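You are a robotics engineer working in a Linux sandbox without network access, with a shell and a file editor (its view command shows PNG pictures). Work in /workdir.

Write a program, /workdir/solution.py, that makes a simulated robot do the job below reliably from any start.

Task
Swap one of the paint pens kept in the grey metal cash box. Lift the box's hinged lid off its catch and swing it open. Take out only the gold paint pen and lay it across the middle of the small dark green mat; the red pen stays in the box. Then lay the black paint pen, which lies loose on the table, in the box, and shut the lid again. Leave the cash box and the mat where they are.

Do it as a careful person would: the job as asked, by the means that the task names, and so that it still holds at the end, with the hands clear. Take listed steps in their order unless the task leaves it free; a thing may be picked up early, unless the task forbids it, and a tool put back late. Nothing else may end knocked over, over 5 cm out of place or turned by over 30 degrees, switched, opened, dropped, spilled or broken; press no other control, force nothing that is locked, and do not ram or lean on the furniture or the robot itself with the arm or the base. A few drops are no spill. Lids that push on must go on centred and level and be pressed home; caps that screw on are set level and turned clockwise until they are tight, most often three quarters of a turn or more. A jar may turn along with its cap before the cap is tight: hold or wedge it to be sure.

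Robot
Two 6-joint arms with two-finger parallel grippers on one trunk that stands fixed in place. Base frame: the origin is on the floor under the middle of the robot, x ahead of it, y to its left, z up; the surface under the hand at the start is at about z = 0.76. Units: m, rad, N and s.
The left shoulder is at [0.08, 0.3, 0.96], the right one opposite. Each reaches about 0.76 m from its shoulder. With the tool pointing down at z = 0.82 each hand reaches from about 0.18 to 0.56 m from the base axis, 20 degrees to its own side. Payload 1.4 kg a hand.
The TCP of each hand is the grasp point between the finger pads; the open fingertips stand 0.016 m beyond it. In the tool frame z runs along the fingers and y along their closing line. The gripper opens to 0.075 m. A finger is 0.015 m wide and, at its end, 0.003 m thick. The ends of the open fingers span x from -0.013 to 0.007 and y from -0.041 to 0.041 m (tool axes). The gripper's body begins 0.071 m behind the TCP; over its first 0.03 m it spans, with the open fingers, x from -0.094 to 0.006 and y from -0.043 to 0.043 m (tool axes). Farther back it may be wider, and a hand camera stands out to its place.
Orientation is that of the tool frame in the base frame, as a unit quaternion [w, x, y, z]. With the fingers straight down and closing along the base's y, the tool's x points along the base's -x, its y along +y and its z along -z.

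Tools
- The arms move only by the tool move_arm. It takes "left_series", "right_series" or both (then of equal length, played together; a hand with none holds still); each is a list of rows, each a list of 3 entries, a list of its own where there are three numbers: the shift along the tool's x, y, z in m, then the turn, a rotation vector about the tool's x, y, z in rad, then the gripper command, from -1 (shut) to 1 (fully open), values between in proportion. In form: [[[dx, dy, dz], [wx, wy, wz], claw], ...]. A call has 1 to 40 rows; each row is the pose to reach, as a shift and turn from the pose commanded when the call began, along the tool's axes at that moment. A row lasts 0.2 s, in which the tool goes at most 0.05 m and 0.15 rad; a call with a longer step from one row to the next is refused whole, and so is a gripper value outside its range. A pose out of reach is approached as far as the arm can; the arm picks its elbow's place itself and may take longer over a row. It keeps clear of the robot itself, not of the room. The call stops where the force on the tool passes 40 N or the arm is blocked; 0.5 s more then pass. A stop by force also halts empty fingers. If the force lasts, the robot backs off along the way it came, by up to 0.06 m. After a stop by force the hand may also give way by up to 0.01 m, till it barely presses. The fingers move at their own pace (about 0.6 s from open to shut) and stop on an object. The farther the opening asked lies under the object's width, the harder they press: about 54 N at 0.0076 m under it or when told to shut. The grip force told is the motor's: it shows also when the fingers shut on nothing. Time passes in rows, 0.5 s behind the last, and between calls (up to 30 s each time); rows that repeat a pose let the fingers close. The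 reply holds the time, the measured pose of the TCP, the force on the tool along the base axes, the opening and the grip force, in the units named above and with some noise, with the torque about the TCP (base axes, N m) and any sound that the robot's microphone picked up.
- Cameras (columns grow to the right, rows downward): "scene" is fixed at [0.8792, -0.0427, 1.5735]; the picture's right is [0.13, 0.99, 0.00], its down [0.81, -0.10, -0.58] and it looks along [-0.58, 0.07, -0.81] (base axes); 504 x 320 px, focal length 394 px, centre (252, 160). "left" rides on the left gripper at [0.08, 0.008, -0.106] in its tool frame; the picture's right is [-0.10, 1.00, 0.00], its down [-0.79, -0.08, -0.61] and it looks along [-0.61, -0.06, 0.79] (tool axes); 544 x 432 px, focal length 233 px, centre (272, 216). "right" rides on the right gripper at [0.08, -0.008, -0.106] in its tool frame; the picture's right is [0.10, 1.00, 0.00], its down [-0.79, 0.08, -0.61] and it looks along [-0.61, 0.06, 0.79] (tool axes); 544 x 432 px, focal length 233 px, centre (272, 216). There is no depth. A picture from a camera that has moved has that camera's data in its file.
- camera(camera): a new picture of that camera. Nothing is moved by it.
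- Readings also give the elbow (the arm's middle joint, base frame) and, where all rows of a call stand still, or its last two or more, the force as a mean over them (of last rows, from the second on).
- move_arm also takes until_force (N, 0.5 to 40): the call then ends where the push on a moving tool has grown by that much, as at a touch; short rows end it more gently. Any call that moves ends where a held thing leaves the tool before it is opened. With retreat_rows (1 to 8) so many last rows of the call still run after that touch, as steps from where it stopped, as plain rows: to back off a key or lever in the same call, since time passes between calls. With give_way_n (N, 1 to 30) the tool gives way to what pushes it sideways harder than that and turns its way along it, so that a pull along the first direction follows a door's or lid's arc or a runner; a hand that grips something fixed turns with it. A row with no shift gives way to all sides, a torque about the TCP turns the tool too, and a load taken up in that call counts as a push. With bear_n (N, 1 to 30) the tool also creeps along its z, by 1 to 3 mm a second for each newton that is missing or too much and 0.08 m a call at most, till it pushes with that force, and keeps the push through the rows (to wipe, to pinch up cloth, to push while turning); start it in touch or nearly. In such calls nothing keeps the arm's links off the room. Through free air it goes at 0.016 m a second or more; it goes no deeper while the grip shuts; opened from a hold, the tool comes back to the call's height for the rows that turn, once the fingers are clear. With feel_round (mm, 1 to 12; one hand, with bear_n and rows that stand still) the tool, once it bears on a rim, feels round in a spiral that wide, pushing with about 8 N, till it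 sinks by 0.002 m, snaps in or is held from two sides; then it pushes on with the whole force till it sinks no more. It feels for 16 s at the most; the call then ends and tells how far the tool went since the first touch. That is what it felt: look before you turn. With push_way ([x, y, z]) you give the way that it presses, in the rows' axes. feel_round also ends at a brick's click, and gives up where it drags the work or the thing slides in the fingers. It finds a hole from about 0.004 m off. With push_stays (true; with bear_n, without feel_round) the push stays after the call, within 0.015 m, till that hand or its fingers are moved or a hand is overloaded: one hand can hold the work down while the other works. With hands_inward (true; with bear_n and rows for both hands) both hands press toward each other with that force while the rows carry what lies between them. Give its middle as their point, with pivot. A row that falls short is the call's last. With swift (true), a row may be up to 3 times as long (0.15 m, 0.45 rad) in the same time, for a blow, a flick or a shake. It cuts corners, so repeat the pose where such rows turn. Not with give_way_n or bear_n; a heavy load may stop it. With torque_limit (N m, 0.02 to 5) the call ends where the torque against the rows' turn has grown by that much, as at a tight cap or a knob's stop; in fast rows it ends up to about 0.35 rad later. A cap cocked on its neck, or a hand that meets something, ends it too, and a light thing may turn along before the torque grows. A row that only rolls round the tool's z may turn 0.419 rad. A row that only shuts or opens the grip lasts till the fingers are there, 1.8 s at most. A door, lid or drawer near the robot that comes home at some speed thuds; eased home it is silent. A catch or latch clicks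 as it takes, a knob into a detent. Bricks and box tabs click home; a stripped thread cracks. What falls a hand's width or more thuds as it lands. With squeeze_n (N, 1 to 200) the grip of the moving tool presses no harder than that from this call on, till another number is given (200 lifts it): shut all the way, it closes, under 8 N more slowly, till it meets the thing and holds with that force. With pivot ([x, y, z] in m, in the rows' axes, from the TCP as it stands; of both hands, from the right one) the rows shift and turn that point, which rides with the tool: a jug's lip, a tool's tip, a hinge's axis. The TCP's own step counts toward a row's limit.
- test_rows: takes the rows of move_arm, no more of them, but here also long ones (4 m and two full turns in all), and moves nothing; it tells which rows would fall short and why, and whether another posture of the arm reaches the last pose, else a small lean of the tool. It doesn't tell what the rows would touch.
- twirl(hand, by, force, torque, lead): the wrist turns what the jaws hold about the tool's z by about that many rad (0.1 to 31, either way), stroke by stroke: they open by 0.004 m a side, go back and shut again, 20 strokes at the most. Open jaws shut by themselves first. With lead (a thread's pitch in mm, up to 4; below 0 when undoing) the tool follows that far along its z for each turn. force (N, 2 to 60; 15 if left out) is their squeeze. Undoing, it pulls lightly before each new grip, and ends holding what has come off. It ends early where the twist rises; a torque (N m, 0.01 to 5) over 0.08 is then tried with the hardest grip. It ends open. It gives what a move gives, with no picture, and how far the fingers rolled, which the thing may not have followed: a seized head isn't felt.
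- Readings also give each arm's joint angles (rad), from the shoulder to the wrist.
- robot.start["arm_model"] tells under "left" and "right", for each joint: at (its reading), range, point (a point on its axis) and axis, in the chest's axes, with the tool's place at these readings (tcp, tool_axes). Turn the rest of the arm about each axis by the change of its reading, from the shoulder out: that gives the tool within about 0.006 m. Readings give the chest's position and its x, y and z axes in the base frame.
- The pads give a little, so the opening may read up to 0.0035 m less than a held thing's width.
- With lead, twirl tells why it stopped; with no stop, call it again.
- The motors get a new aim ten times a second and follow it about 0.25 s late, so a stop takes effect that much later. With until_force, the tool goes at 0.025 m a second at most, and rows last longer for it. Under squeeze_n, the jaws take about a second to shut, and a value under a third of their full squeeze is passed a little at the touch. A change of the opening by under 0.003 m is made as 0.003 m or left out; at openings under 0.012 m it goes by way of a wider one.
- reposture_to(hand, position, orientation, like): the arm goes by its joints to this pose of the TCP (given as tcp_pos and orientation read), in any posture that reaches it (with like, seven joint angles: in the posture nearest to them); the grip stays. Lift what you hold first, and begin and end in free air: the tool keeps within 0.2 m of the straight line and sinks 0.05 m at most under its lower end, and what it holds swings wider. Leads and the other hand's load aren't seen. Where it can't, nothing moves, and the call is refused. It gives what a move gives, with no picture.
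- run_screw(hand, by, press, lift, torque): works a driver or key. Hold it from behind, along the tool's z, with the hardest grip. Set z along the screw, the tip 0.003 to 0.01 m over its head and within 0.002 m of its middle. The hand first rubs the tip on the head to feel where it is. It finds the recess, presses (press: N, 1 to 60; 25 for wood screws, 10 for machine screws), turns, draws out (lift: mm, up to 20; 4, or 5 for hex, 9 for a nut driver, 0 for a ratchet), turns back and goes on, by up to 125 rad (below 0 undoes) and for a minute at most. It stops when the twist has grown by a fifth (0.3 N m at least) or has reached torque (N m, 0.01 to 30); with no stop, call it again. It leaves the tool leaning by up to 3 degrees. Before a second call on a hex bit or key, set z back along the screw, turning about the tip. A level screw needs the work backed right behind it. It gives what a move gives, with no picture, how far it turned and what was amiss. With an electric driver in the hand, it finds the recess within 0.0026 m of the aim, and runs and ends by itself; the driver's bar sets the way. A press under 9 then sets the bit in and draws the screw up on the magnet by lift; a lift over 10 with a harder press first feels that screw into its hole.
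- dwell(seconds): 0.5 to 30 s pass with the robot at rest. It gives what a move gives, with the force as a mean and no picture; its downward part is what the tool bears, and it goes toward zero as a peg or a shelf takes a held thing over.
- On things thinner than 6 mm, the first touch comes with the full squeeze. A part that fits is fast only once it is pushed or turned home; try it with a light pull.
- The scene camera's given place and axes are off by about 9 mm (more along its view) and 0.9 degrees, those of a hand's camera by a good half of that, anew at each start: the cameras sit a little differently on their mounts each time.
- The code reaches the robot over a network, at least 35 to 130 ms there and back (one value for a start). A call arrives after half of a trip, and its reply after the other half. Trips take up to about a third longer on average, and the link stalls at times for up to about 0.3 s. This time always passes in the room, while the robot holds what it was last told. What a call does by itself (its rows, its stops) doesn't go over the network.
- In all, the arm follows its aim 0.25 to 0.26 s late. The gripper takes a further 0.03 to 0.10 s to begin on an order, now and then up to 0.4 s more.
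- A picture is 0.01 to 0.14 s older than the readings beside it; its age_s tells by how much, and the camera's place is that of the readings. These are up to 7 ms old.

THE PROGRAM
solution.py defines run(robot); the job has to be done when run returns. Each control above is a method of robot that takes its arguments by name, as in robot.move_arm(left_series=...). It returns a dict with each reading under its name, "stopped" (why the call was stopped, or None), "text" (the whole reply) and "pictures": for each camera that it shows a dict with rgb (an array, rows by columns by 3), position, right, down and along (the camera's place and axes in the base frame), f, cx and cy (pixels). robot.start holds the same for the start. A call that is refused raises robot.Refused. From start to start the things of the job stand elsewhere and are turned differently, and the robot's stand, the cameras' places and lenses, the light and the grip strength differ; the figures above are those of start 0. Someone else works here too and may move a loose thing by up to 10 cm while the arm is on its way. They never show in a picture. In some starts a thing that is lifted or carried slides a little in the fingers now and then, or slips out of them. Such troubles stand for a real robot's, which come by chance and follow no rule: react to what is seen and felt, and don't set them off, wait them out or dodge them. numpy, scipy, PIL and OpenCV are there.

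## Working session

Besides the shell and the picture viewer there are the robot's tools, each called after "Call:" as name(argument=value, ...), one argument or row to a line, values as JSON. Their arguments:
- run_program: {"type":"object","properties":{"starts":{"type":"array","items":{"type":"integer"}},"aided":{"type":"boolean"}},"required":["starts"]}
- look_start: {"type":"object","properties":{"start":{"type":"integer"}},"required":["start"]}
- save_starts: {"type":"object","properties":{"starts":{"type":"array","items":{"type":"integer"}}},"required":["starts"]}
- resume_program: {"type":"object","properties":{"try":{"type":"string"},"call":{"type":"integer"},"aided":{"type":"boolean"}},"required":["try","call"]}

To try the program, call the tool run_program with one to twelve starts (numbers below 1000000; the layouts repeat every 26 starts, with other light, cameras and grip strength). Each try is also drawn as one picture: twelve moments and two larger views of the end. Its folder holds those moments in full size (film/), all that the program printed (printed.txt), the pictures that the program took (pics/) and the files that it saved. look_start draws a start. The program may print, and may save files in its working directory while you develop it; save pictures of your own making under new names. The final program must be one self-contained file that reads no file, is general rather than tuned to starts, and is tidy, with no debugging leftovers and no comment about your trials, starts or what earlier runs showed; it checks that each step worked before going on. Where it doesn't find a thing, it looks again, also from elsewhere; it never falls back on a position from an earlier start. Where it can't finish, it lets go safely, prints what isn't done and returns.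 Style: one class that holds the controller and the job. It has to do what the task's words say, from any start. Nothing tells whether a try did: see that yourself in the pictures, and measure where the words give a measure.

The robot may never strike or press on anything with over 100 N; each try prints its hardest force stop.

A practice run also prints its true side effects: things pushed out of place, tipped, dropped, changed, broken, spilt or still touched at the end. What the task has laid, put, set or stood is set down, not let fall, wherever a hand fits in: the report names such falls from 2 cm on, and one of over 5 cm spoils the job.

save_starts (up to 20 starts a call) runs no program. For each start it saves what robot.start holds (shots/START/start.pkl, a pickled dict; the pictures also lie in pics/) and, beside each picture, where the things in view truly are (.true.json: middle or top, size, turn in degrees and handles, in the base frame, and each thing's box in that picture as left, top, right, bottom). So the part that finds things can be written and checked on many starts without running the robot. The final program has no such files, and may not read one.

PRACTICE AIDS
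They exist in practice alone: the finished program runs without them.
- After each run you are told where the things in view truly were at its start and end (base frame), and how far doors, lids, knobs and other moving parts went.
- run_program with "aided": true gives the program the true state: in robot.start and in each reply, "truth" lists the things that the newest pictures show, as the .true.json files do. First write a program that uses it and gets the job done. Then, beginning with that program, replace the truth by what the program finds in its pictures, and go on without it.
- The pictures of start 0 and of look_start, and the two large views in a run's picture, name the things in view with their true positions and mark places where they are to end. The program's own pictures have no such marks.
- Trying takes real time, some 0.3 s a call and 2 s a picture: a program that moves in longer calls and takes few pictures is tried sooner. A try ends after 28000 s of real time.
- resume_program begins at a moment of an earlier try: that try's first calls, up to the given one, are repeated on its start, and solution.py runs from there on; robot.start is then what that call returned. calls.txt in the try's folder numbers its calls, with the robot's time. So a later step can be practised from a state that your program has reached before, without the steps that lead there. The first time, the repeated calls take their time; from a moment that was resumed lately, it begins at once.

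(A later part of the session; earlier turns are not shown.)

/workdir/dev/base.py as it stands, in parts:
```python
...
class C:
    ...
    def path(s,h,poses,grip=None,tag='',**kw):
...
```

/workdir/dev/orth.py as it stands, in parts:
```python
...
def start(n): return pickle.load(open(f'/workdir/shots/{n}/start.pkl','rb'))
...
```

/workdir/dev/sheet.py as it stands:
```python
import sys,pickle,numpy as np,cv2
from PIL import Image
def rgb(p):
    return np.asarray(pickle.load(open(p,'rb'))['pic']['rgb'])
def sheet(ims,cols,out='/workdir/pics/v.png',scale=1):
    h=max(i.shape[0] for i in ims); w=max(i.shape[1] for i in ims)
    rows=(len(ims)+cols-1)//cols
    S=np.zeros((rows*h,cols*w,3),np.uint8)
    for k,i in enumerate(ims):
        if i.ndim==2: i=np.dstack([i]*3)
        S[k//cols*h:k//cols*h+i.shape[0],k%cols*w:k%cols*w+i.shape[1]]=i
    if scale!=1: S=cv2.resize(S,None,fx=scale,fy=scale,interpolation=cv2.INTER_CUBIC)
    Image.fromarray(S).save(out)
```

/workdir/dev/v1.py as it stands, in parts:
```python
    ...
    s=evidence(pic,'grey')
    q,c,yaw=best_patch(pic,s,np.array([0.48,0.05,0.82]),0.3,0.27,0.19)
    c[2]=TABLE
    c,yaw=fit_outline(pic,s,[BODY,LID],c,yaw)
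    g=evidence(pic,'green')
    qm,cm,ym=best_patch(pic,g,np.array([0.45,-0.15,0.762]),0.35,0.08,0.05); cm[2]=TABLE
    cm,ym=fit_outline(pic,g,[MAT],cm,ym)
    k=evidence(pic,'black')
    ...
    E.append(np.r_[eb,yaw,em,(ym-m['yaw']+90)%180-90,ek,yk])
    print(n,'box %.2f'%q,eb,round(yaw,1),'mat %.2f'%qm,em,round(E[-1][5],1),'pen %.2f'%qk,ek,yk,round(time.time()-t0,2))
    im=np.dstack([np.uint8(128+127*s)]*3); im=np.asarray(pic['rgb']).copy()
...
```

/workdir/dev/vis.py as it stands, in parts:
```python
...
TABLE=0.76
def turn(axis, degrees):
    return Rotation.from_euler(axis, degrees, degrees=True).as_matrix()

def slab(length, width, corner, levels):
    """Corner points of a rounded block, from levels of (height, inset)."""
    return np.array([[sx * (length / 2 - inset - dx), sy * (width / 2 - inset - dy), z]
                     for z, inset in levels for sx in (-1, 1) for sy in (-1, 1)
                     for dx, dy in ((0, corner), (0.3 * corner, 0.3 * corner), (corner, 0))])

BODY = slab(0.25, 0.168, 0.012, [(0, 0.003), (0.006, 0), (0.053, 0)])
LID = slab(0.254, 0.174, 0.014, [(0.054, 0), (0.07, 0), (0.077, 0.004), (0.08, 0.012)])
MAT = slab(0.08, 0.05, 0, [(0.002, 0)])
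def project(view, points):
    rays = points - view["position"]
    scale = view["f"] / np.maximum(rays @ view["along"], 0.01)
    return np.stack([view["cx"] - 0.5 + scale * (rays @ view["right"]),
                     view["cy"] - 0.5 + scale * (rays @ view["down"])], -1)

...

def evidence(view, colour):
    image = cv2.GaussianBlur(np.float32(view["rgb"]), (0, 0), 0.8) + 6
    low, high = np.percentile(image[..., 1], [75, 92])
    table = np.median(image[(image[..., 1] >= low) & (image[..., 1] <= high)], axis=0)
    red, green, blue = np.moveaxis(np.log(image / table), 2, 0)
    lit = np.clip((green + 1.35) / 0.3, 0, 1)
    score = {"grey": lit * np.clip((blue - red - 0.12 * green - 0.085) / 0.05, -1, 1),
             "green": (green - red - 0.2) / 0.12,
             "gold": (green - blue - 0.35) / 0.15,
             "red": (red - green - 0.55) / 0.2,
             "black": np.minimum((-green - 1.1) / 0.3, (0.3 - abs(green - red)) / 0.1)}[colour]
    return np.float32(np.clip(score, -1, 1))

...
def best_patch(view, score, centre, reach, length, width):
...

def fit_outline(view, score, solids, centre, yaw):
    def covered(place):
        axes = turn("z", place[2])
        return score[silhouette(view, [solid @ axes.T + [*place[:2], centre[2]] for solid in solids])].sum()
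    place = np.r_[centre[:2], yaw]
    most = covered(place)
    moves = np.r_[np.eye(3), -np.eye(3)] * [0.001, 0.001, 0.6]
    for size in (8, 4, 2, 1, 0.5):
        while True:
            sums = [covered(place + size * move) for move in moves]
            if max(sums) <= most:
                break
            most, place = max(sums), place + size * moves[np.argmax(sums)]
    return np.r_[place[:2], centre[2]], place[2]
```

View /workdir/pics/v.png

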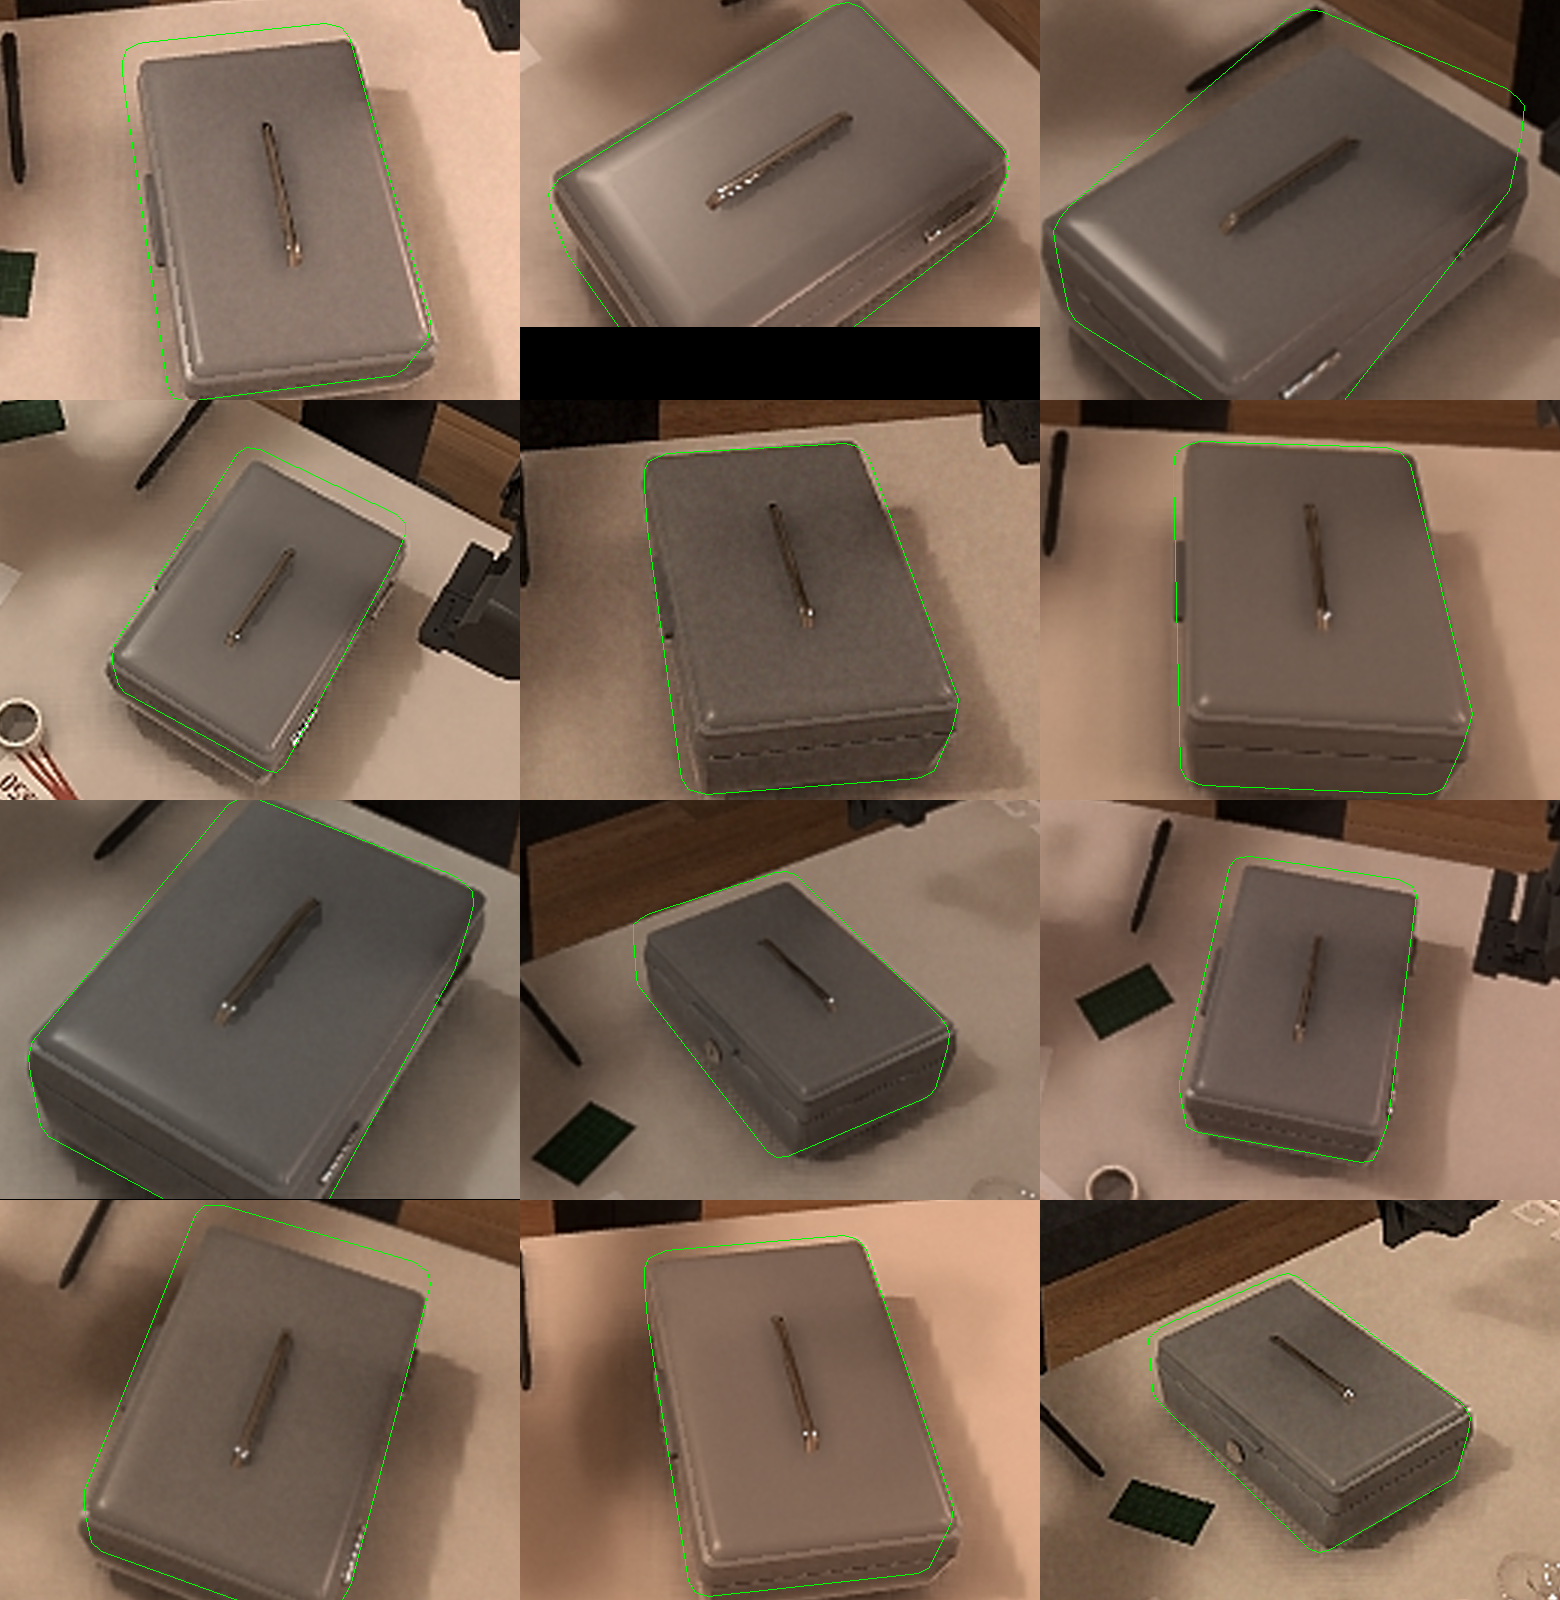

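```bash
cd /workdir; python - <<'E'
s=open('dev/vis.py').read()
s=s[:s.index('def fit_outline')]
s=s.replace('''def evidence(view, colour):
    image = cv2.GaussianBlur(np.float32(view["rgb"]), (0, 0), 0.8) + 6
    low, high = np.percentile(image[..., 1], [75, 92])
    table = np.median(image[(image[..., 1] >= low) & (image[..., 1] <= high)], axis=0)
    red, green, blue = np.moveaxis(np.log(image / table), 2, 0)
''','''def tints(view):
    image = cv2.GaussianBlur(np.float32(view["rgb"]), (0, 0), 0.7) + 6
    low, high = np.percentile(image[..., 1], [75, 92])
    table = np.median(image[(image[..., 1] >= low) & (image[..., 1] <= high)], axis=0)
    return np.moveaxis(np.log(image / table), 2, 0)

def evidence(view, colour):
    red, green, blue = tints(view)
''')
s+='''
def sample(view, image, points):
    return cv2.remap(image, np.float32(points), None, cv2.INTER_LINEAR, borderValue=np.nan)

def fit_outline(view, solid, centre, yaw, steps=(0.005, 0.002, 0.001)):
    red, green, blue = tints(view)
    shade = np.float32(3 * (blue - red) - green)
    scale = view["f"] / np.linalg.norm(centre - view["position"])
    for step in steps:
        corners = solid @ turn("z", yaw).T
        corners = corners[cv2.convexHull(np.float32(project(view, centre + corners)), returnPoints=False)[:, 0]]
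        rim, inward = [], []
        for a, b in zip(corners, np.roll(corners, -1, 0)):
            du, dv = project(view, centre + b) - project(view, centre + a)
            count = round(np.linalg.norm(b - a) / 0.005)
            rim += [a + (b - a) * (i + 0.5) / count for i in range(count)]
            inward += [np.array([-dv, du]) / np.hypot(du, dv)] * count
        width = max(step * scale, 1.0)
        soft = cv2.GaussianBlur(shade, (0, 0), 0.6 * width)
        shifts = step * np.stack(np.meshgrid(range(-7, 8), range(-7, 8), [0]), -1).reshape(-1, 1, 3)
        best = (-np.inf,)
        for swing in np.degrees(step * np.arange(-4, 5) / np.abs(solid).max()):
            pixels = project(view, centre + shifts + rim @ turn("z", swing).T)
            inner, outer = (sample(view, soft, pixels + side * width * np.array(inward)) for side in (1, -1))
            contrast = np.tanh(np.nan_to_num(inner - outer) / 0.5).mean(1)
            best = max(best, (contrast.max(), swing, np.argmax(contrast)))
        centre, yaw = centre + shifts[best[2], 0], yaw + best[1]
    return best[0], centre, yaw
'''
open('dev/vis.py','w').write(s)
s=open('dev/v1.py').read()
s=s.replace("0.82]),0.3,0.27,0.19)","0.835]),0.3,0.25,0.17)").replace("c,yaw=fit_outline(pic,s,[BODY,LID],c,yaw)","c0=c.copy(); q2,c,yaw=fit_outline(pic,np.r_[BODY,LID],c,yaw)").replace("cm,ym=fit_outline(pic,g,[MAT],cm,ym)","qm2,cm,ym=fit_outline(pic,MAT,cm,ym,(0.002,0.001))").replace("'box %.2f'%q,","'box %.2f %.2f'%(q,q2),(c0-c)[:2]*1000,").replace("'mat %.2f'%qm","'mat %.2f %.2f'%(qm,qm2)")
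open('dev/v1.py','w').write(s)
E
python dev/v1.py
```

```text
0 box 0.82 0.34 [-3.  1.] [8. 4.] -1.8 mat 0.59 0.71 [4.4 7. ] 0.5 pen 0.89 [6. 7.] 0 0.44
1 box 0.60 0.27 [ 2. -3.] [13. 18.] -0.9 mat 0.56 0.75 [ 9.6 22.8] -0.1 pen 0.86 [12. 23.] 0 0.44
2 box 0.62 0.26 [ 5. -2.] [30.  7.] 0.5 mat 0.65 0.70 [27.8 12. ] 0.9 pen 0.90 [32.  7.] 0 0.42
3 box 0.66 0.33 [ 0. -5.] [-5. 10.] 0.5 mat 0.55 0.86 [-10.    9.2] -0.9 pen 0.90 [-8. 11.] 0 0.44
4 box 0.79 0.37 [3. 1.] [-18.  -6.] -1.8 mat 0.75 0.70 [-18.8  -4.2] 1.0 pen 0.93 [-24.  -5.] 0 0.41
5 box 0.79 0.36 [ 4. -4.] [-9. -1.] 0.0 mat 0.76 0.70 [-10.  -8.] -4.0 pen 0.91 [-12.  -5.] 0 0.4
6 box 0.76 0.33 [ 4. -3.] [1. 8.] 0.9 mat 0.78 0.86 [2.8 4.4] 0.9 pen 0.96 [0. 5.] 0 0.41
7 box 0.73 0.39 [ -1. -18.] [ 46. -27.] -1.8 mat 0.69 0.69 [ 34.6 -15.8] -0.2 pen 0.82 [ 46. -17.] 0 0.39
8 box 0.82 0.33 [3. 3.] [2. 2.] -0.9 mat 0.51 0.65 [-3.4  6. ] -1.1 pen 0.84 [-2.  7.] 0 0.4
9 box 0.77 0.25 [ 3. -4.] [12. -1.] 2.7 mat 0.50 0.67 [10.2  5.4] 0.0 pen 0.75 [14.  3.] 0 0.39
10 box 0.75 0.31 [12.  0.] [-17.  -5.] 0.0 mat 0.65 0.66 [-13.8  -5.8] 0.6 pen 0.83 [-18.  -9.] 0 0.39
11 box 0.66 0.41 [ -2. -19.] [ 17. -16.] -0.5 mat 0.73 0.83 [11.  -9.8] 0.0 pen 0.85 [ 18. -11.] 0 0.39
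12 box 0.74 0.35 [  0. -21.] [5. 6.] 0.4 mat 0.85 0.84 [4.  0.2] 0.6 pen 0.90 [4. 3.] 0 0.39
13 box 0.79 0.33 [-1.  2.] [-4.  3.] -1.4 mat 0.69 0.83 [-11.2   1. ] -0.9 pen 0.78 [-10.   5.] 0 0.4
14 box 0.80 0.33 [0. 0.] [ 5. 15.] 0.5 mat 0.77 0.78 [ 9.2 17. ] 0.5 pen 0.91 [ 8. 15.] 0 0.4
15 box 0.68 0.32 [  1. -16.] [ 4. 11.] -0.9 mat 0.80 0.69 [-4.2 14. ] -0.2 pen 0.82 [-2. 13.] 0 0.39
16 box 0.66 0.35 [3. 1.] [22.  4.] 0.9 mat 0.67 0.69 [17.   2.4] 0.7 pen 0.83 [20.  5.] 0 0.41
17 box 0.72 0.29 [ 2. -2.] [-27. -13.] 1.8 mat 0.52 0.56 [-24.4 -16.2] -1.1 pen 0.92 [-34. -19.] 0 0.4
18 box 0.59 0.28 [4. 0.] [ 1. -5.] 0.0 mat 0.70 0.68 [ 0.8 -8.2] -1.2 pen 0.90 [-2. -7.] 0 0.41
19 box 0.82 0.33 [ 5. -4.] [-10.  -1.] -0.5 mat 0.74 0.68 [-8.4 -2.6] 4.1 pen 0.87 [-10.  -1.] 0 0.4
20 box 0.64 0.33 [ -5. -31.] [ 0. -4.] 1.3 mat 0.85 0.71 [ 1.8 -5.8] 0.9 pen 0.82 [-2. -9.] 0 0.41
21 box 0.85 0.30 [ 2. -1.] [3. 6.] -0.9 mat 0.39 0.58 [-3.6 11. ] -0.1 pen 0.69 [-2.  9.] 0 0.4
22 box 0.72 0.28 [-1.  0.] [16.  5.] 1.4 mat 0.55 0.66 [11.2  6.2] 2.1 pen 0.88 [16.  7.] 0 0.4
23 box 0.85 0.36 [-3. -1.] [  8. -34.] 0.5 mat 0.62 0.63 [  9.2 -42. ] -1.3 pen 0.80 [  8. -39.] 0 0.41
24 box 0.74 0.36 [ 2. -3.] [-17.   8.] -0.5 mat 0.60 0.74 [-20.    5.8] -0.6 pen 0.77 [-20.   9.] 0 0.41
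25 box 0.77 0.37 [7. 4.] [18. 11.] 1.4 mat 0.71 0.77 [9.8 8.8] -0.5 pen 0.88 [14. 11.] 0 0.4
26 box 0.36 0.13 [-2.  1.] [ 17. -16.] -4.5 mat 0.67 0.74 [ 15.8 -22. ] 2.0 pen 0.93 [ 12. -21.] 0 0.41
27 box 0.63 0.26 [1. 5.] [14.  0.] 0.0 mat 0.47 0.76 [16. -5.] -0.1 pen 0.78 [14. -3.] 0 0.4
28 box 0.66 0.27 [-1. -3.] [ 6. -2.] 2.3 mat 0.72 0.75 [5.4 2.4] 0.9 pen 0.89 [ 8. -3.] 0 0.4
29 box 0.78 0.29 [0. 2.] [15. -7.] 0.5 mat 0.66 0.67 [16.6 -5.8] 3.4 pen 0.87 [14. -5.] 0 0.4
30 box 0.64 0.23 [ 7. -5.] [18. 10.] 0.5 mat 0.52 0.55 [14.6  9. ] -1.9 pen 0.89 [18. 11.] 0 0.41
31 box 0.70 0.27 [-2.  1.] [7. 4.] 1.4 mat 0.60 0.57 [-3.  -0.2] 2.5 pen 0.86 [4. 1.] 0 0.42
32 box 0.80 0.36 [5. 2.] [10. 13.] 0.5 mat 0.71 0.80 [ 1.8 12.8] -0.6 pen 0.88 [ 6. 15.] 0 0.42
33 box 0.68 0.31 [-2. -3.] [ 17. -12.] 1.8 mat 0.53 0.77 [ 16.4 -12.4] -0.2 pen 0.92 [ 18. -13.] 0 0.41
34 box 0.76 0.34 [ -1. -10.] [ 6. -5.] -1.4 mat 0.76 0.63 [ 2.  -4.6] 0.3 pen 0.88 [ 6. -1.] 0 0.42
35 box 0.75 0.32 [ 7. -1.] [-2. -4.] 0.5 mat 0.81 0.76 [  1.8 -13. ] 2.9 pen 0.79 [  0. -11.] 0 0.4
36 box 0.67 0.25 [-12.   1.] [-13.   4.] -0.5 mat 0.60 0.69 [-25.8   6.2] 0.6 pen 0.86 [-26.   5.] 0 0.42
37 box 0.50 0.34 [ -3. -24.] [8. 9.] -1.4 mat 0.73 0.66 [ 2.6 10.4] -2.9 pen 0.89 [ 6. 11.] 0 0.41
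38 box 0.61 0.30 [ 4. -5.] [-19.   0.] 0.5 mat 0.61 0.85 [-16.4  -0. ] 0.6 pen 0.94 [-20.  -3.] 0 0.41
39 box 0.76 0.31 [6. 4.] [  9. -19.] 0.9 mat 0.73 0.71 [ 13.2 -11.8] -0.9 pen 0.80 [ 12. -15.] 0 0.43
[ 4.9 -0.5  0.   2.4 -0.5  0.2  3.1 -0.3  0. ] [14.1 11.   1.3 13.4 11.9  1.5 15.8 11.9  0. ] [46.  34.   4.5 34.6 42.   4.1 46.  39.   0. ]
```

View /workdir/pics/v.png

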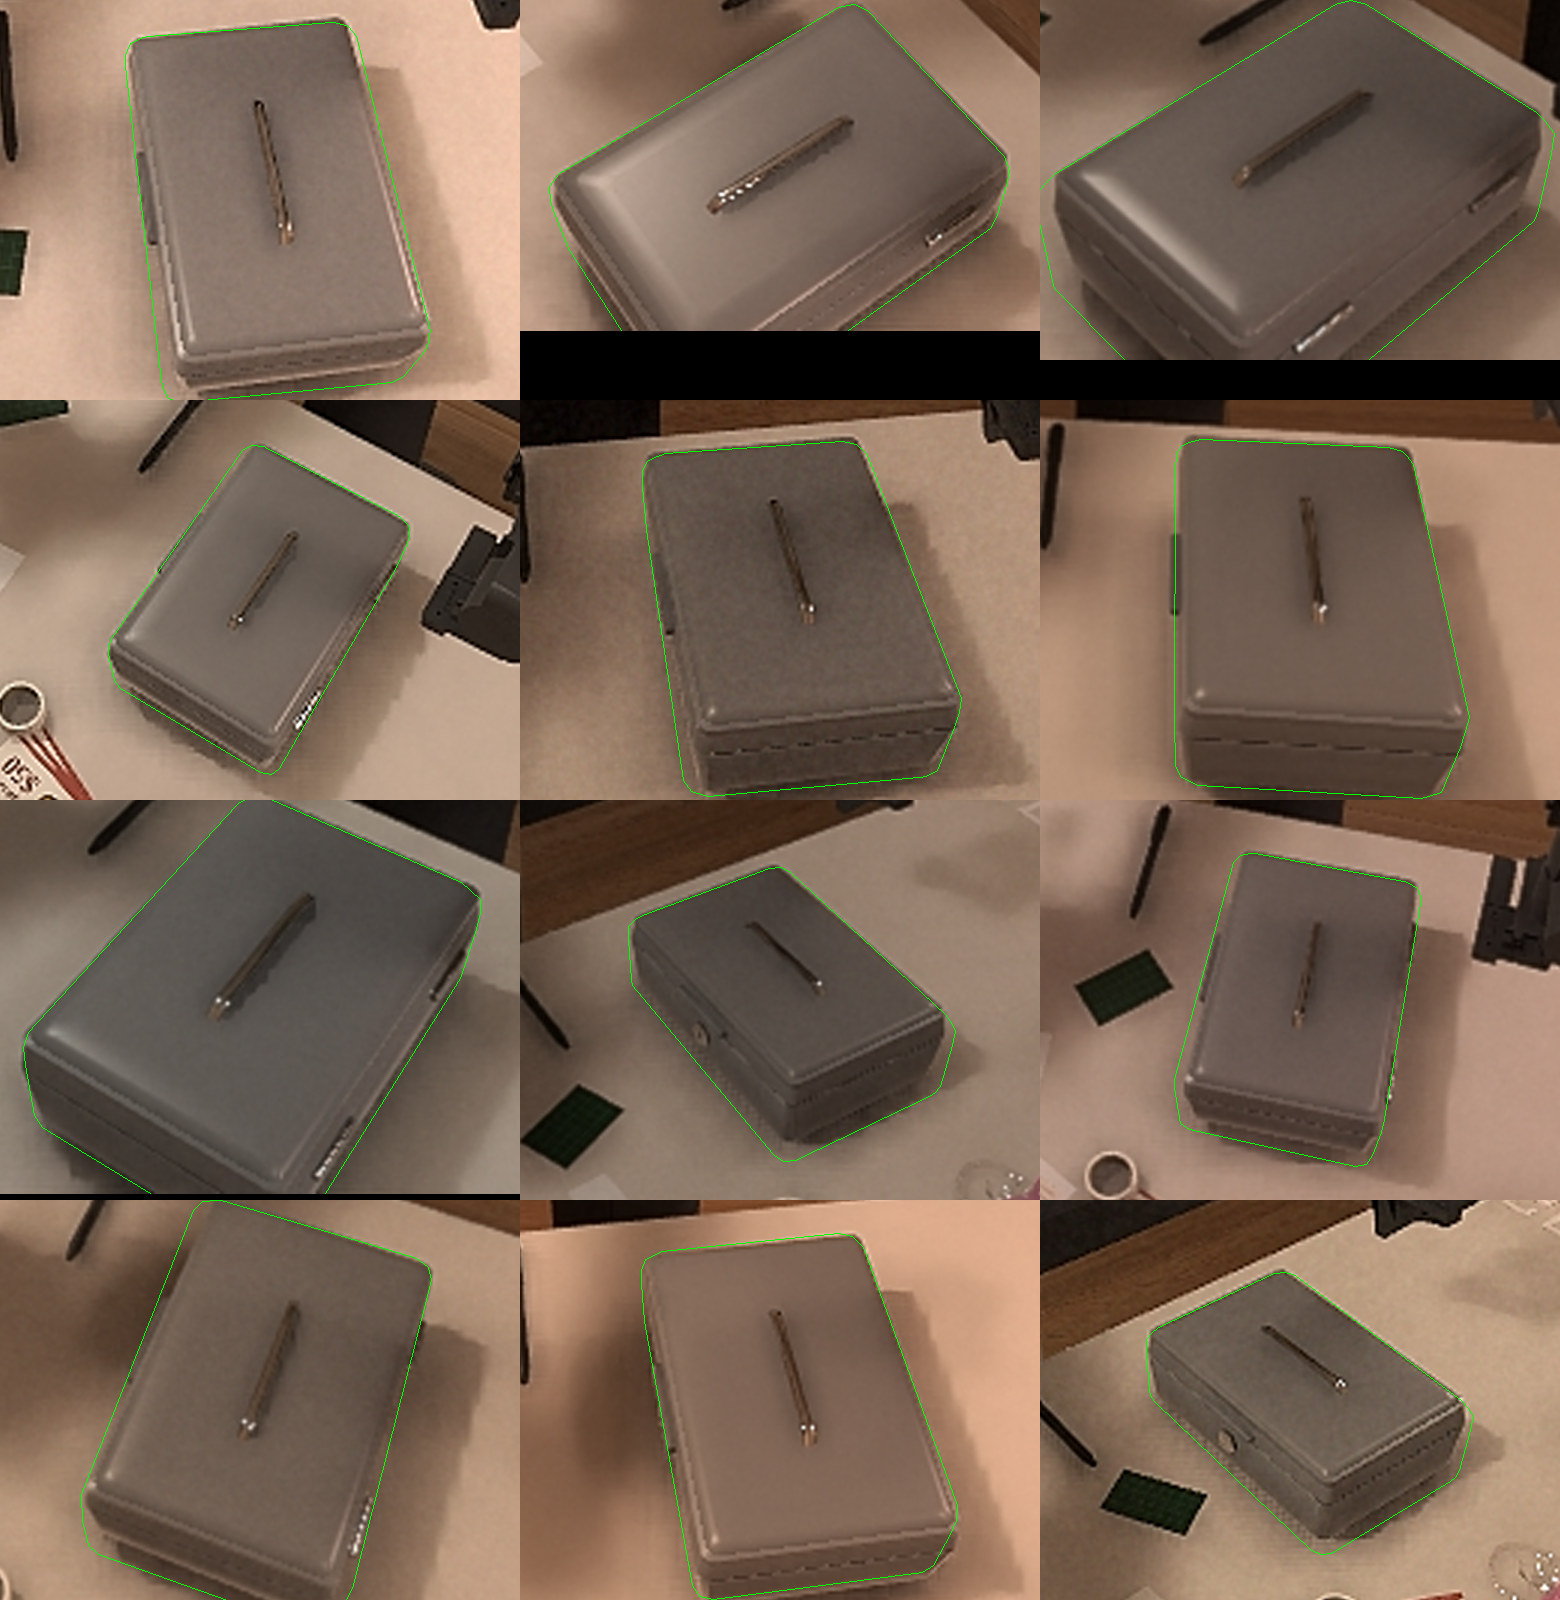

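```bash
cd /workdir; cat > dev/v2.py <<'E'
import sys,time; sys.path.insert(0,'/workdir/dev')
from sheet import *; from orth import start; from lay import things
from vis import *
np.set_printoptions(precision=1,suppress=True,linewidth=200)
D=[]
for n in range(0,40,1):
    pic=start(n)['pictures']['scene']
    s=evidence(pic,'grey')
    q,c,yaw=best_patch(pic,s,np.array([0.48,0.05,0.835]),0.3,0.25,0.17); c[2]=TABLE
    q2,c,yaw=fit_outline(pic,np.r_[BODY,LID],c,yaw); D.append((pic,c,yaw))
def model(p):
    L,W,ins,top,lin,cor=p
    return slab(L,W,cor,[(0,ins),(0.054,0),(top-0.008,0.001),(top,lin)])
def ev(p):
    R=[fit_outline(pic,model(p),c,yaw,(0.001,)) for pic,c,yaw in D]
    return np.mean([r[0] for r in R]),np.std([r[2] for r in R])
p=np.array([0.248,0.168,0.005,0.078,0.01,0.012]); best=ev(p); print(p*1000,best)
for it in range(3):
    for i in range(6):
        for d in (0.002,-0.002):
            q=p.copy(); q[i]+=d; e=ev(q)
            if e[0]>best[0]: p,best=q,e; break
    print(p*1000,best)
pic=start(26)['pictures']['scene']
sheet([np.asarray(pic['rgb']),np.uint8(128+127*evidence(pic,'grey'))],2)
E
python dev/v2.py
```

```text
[248. 168.   5.  78.  10.  12.] (np.float32(0.34012786), np.float64(0.8735571568508371))
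[248. 168.   7.  80.   8.  10.] (np.float32(0.34808204), np.float64(0.8737109262509808))
[246. 168.   7.  80.   8.   8.] (np.float32(0.3492754), np.float64(0.9122431158421164))
[246. 168.   7.  80.   8.   6.] (np.float32(0.35137963), np.float64(0.9026075446902458))
```

View /workdir/pics/v.png

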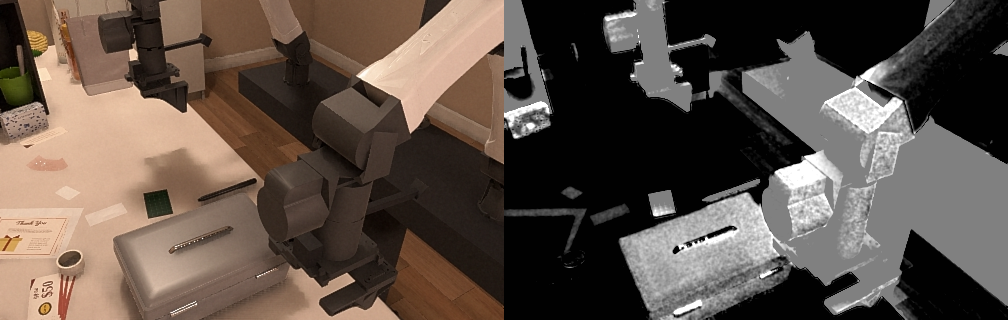

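```bash
cd /workdir; cat > dev/v3.py <<'E'
import sys,time; sys.path.insert(0,'/workdir/dev')
from sheet import *; from orth import start
from vis import *
from scipy.optimize import least_squares
np.set_printoptions(precision=1,suppress=True,linewidth=200)
ims=[];O=[]
for n in range(40):
    s=start(n); pic=s['pictures']['right']
    w,x,y,z=s['right_orientation']; R=Rotation.from_quat([x,y,z,w]).as_matrix(); p=np.array(s['right_tcp_pos'])
    tips=p+np.array([[0.003,-0.039,0.016],[0.003,0.039,0.016]])@R.T
    dark=np.uint8(evidence(pic,'black')>0)
    lab=cv2.connectedComponents(cv2.morphologyEx(dark,cv2.MORPH_CLOSE,np.ones((3,3))))[1]
    seen=[]
    for u,v in np.int32(project(pic,tips)):
        win=lab[v-25:v+45,u-25:u+25]
        k=np.bincount(win[-5:].ravel())[1:].argmax()+1
        vs,us=np.nonzero(win==k); top=vs<vs.min()+3
        seen.append([u-25+us[top].mean(),v-25+vs.min()-0.5])
    seen=np.array(seen)
    r=least_squares(lambda d:(project(pic,tips-R@d)-seen).ravel(),np.zeros(3))
    print(n,(seen-project(pic,tips)).ravel(),r.x*1000,r.fun,end=' | ' if n%2==0 else '\n'); O.append(r.x)
    im=cv2.resize(np.asarray(pic['rgb'])[160:240,180:380],None,fx=2,fy=2)
    for (u,v) in seen: cv2.circle(im,(int((u-180+.5)*2),int((v-160+.5)*2)),2,(255,0,0),-1)
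    ims.append(im)
print(np.mean(O,0)*1000,np.std(O,0)*1000)
sheet(ims,4)
E
python dev/v3.py
```

```text
0 [3.8 1.9 7.9 0.4] [-2.3 -3.3  4.4] [ 0.1 -0.9 -0.1  0.9] | 1 [ 6.7 -1.5  8.2 -3. ] [-2.5 -4.3  0.7] [ 0.1 -0.8 -0.1  0.9]
2 [-2.7 -3.1  2.  -3.8] [-4.3  0.6  3.1] [ 0.  -0.6 -0.   0.6] | 3 [3.9 4.3 7.1 4. ] [-0.4 -3.3  4.7] [ 0.  -0.2 -0.   0.2]
4 [ 1.   2.3 10.5  3.8] [-4.3 -2.9  9.7] [-0.   0.4  0.  -0.4] | 5 [  4.6  -0.8 -23.  -14.4] [ 18.4   5.9 -38.9] [ 0.5 -5.6 -0.5  5.7]
6 [11.6  0.7  8.3 -0.9] [ 1.3 -6.4 -3.1] [ 0.1 -0.7 -0.1  0.7] | 7 [-1.8 -5.9  0.5 -6.2] [-4.2  0.8 -0.1] [ 0.  -0.4 -0.   0.4]
8 [-3.7  7.   4.6  5.5] [-1.8 -0.2  9.6] [ 0.1 -1.  -0.1  1. ] | 9 [-6.1 -3.  14.  -2.4] [-12.   -1.   16.1] [ 0.  -0.6 -0.   0.6]
10 [  4.2 -11.1   8.6 -25.8] [-11.   -2.8  -3.7] [ 0.7 -7.6 -0.7  7.9] | 11 [ 3.1 10.5 11.9  9.2] [-1.1 -4.2 11.6] [ 0.1 -0.8 -0.1  0.9]
12 [ 5.2 -1.9  4.3 -1.7] [-0.8 -2.9 -1.4] [-0.   0.1  0.  -0.1] | 13 [21.5 -9.9  2.5 -0.7] [  8.6  -9.1 -22.3] [-0.5  5.2  0.5 -5.4]
14 [ -4.8  -5.1   2.  -12.6] [-7.5  1.5  2.4] [ 0.4 -4.1 -0.4  4.2] | 15 [-17.7 -11.8   1.8 -10.4] [-14.3   5.7  12.4] [ 0.  -0.3 -0.   0.3]
16 [-10.3   4.5  -4.6   3.8] [-0.8  4.5  6.5] [ 0.  -0.5 -0.   0.5] | 17 [  4.3   7.8  -0.3 -25.6] [  0.1  -1.3 -11. ] [  1.4 -16.3  -1.4  16.8]
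18 [-10.4  -5.   -2.4  -4.6] [-6.1  4.2  5.3] [ 0.  -0.2 -0.   0.2] | 19 [-3.3 -0.3 -2.4 -0.5] [-0.5  1.8  0.6] [ 0.  -0.2 -0.   0.2]
20 [-2.  -5.9 -4.5 -5.8] [-1.1  2.2 -4.8] [-0.   0.1  0.  -0.1] | 21 [ 11.3  -2.2  23.6 -17.6] [-11.6  -8.9   6.8] [ 0.7 -8.2 -0.7  8.5]
22 [ -1.   -2.9  -2.3 -26.4] [-4.9  1.6 -9. ] [  1.  -11.6  -1.   12. ] | 23 [  8.   -9.9   3.  -11.5] [-2.6 -3.3 -9.2] [ 0.1 -0.7 -0.1  0.7]
24 [ 5.  -3.3  1.3 -3.8] [ 0.3 -2.  -5. ] [ 0.  -0.1 -0.   0.1] | 25 [ -2.  -15.1   2.2 -13.7] [-9.3  0.9 -1.3] [-0.   0.3  0.  -0.3]
26 [-0.3  7.7  2.1  7.1] [ 2.1 -0.8  4.9] [ 0.  -0.2 -0.   0.2] | 27 [-2.7 -3.7  3.9 -3. ] [-5.5  0.1  4.9] [ 0. -0. -0.  0.]
28 [ 6.2 -3.2  4.2 -4.7] [-1.  -3.1 -3.5] [ 0.1 -0.7 -0.1  0.7] | 29 [-3.1 -0.9  7.  -1.4] [-6.4 -0.5  8.7] [ 0.1 -0.7 -0.1  0.7]
30 [0.5 1.3 3.2 2. ] [-1.  -1.1  3.3] [-0.   0.2  0.  -0.2] | 31 [ -2.3  -7.3 -23.7 -17.6] [ 10.1   9.1 -32. ] [ 0.4 -4.3 -0.4  4.4]
32 [-7.8  2.3  1.6 -2.2] [-4.7  2.2  8. ] [ 0.2 -2.6 -0.2  2.7] | 33 [ 5.4 -6.7  5.9 -6. ] [-3.8 -3.1 -1.7] [-0.   0.2  0.  -0.2]
34 [-8.5 -8.6 14.  -8.1] [-15.1  -0.   15.8] [ 0.1 -0.8 -0.1  0.9] | 35 [-11.4 -10.9  -2.  -10.4] [-9.6  4.8  4.4] [ 0.  -0.3 -0.   0.3]
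36 [ -1.9  -9.2   2.2 -26.4] [-10.    0.9  -4.1] [ 0.8 -8.9 -0.8  9.2] | 37 [-5.  -2.5  2.  -3.1] [-5.1  1.4  5.3] [ 0.1 -0.7 -0.1  0.7]
38 [11.  -3.4  6.3 -6.2] [ 0.  -5.5 -6.5] [ 0.1 -1.2 -0.1  1.3] | 39 [ 16.4 -16.5   2.7 -10.3] [  0.6  -6.5 -19.3] [-0.3  3.4  0.3 -3.5]
[-3.1 -0.7 -0.7] [ 6.3  3.9 11.4]
```

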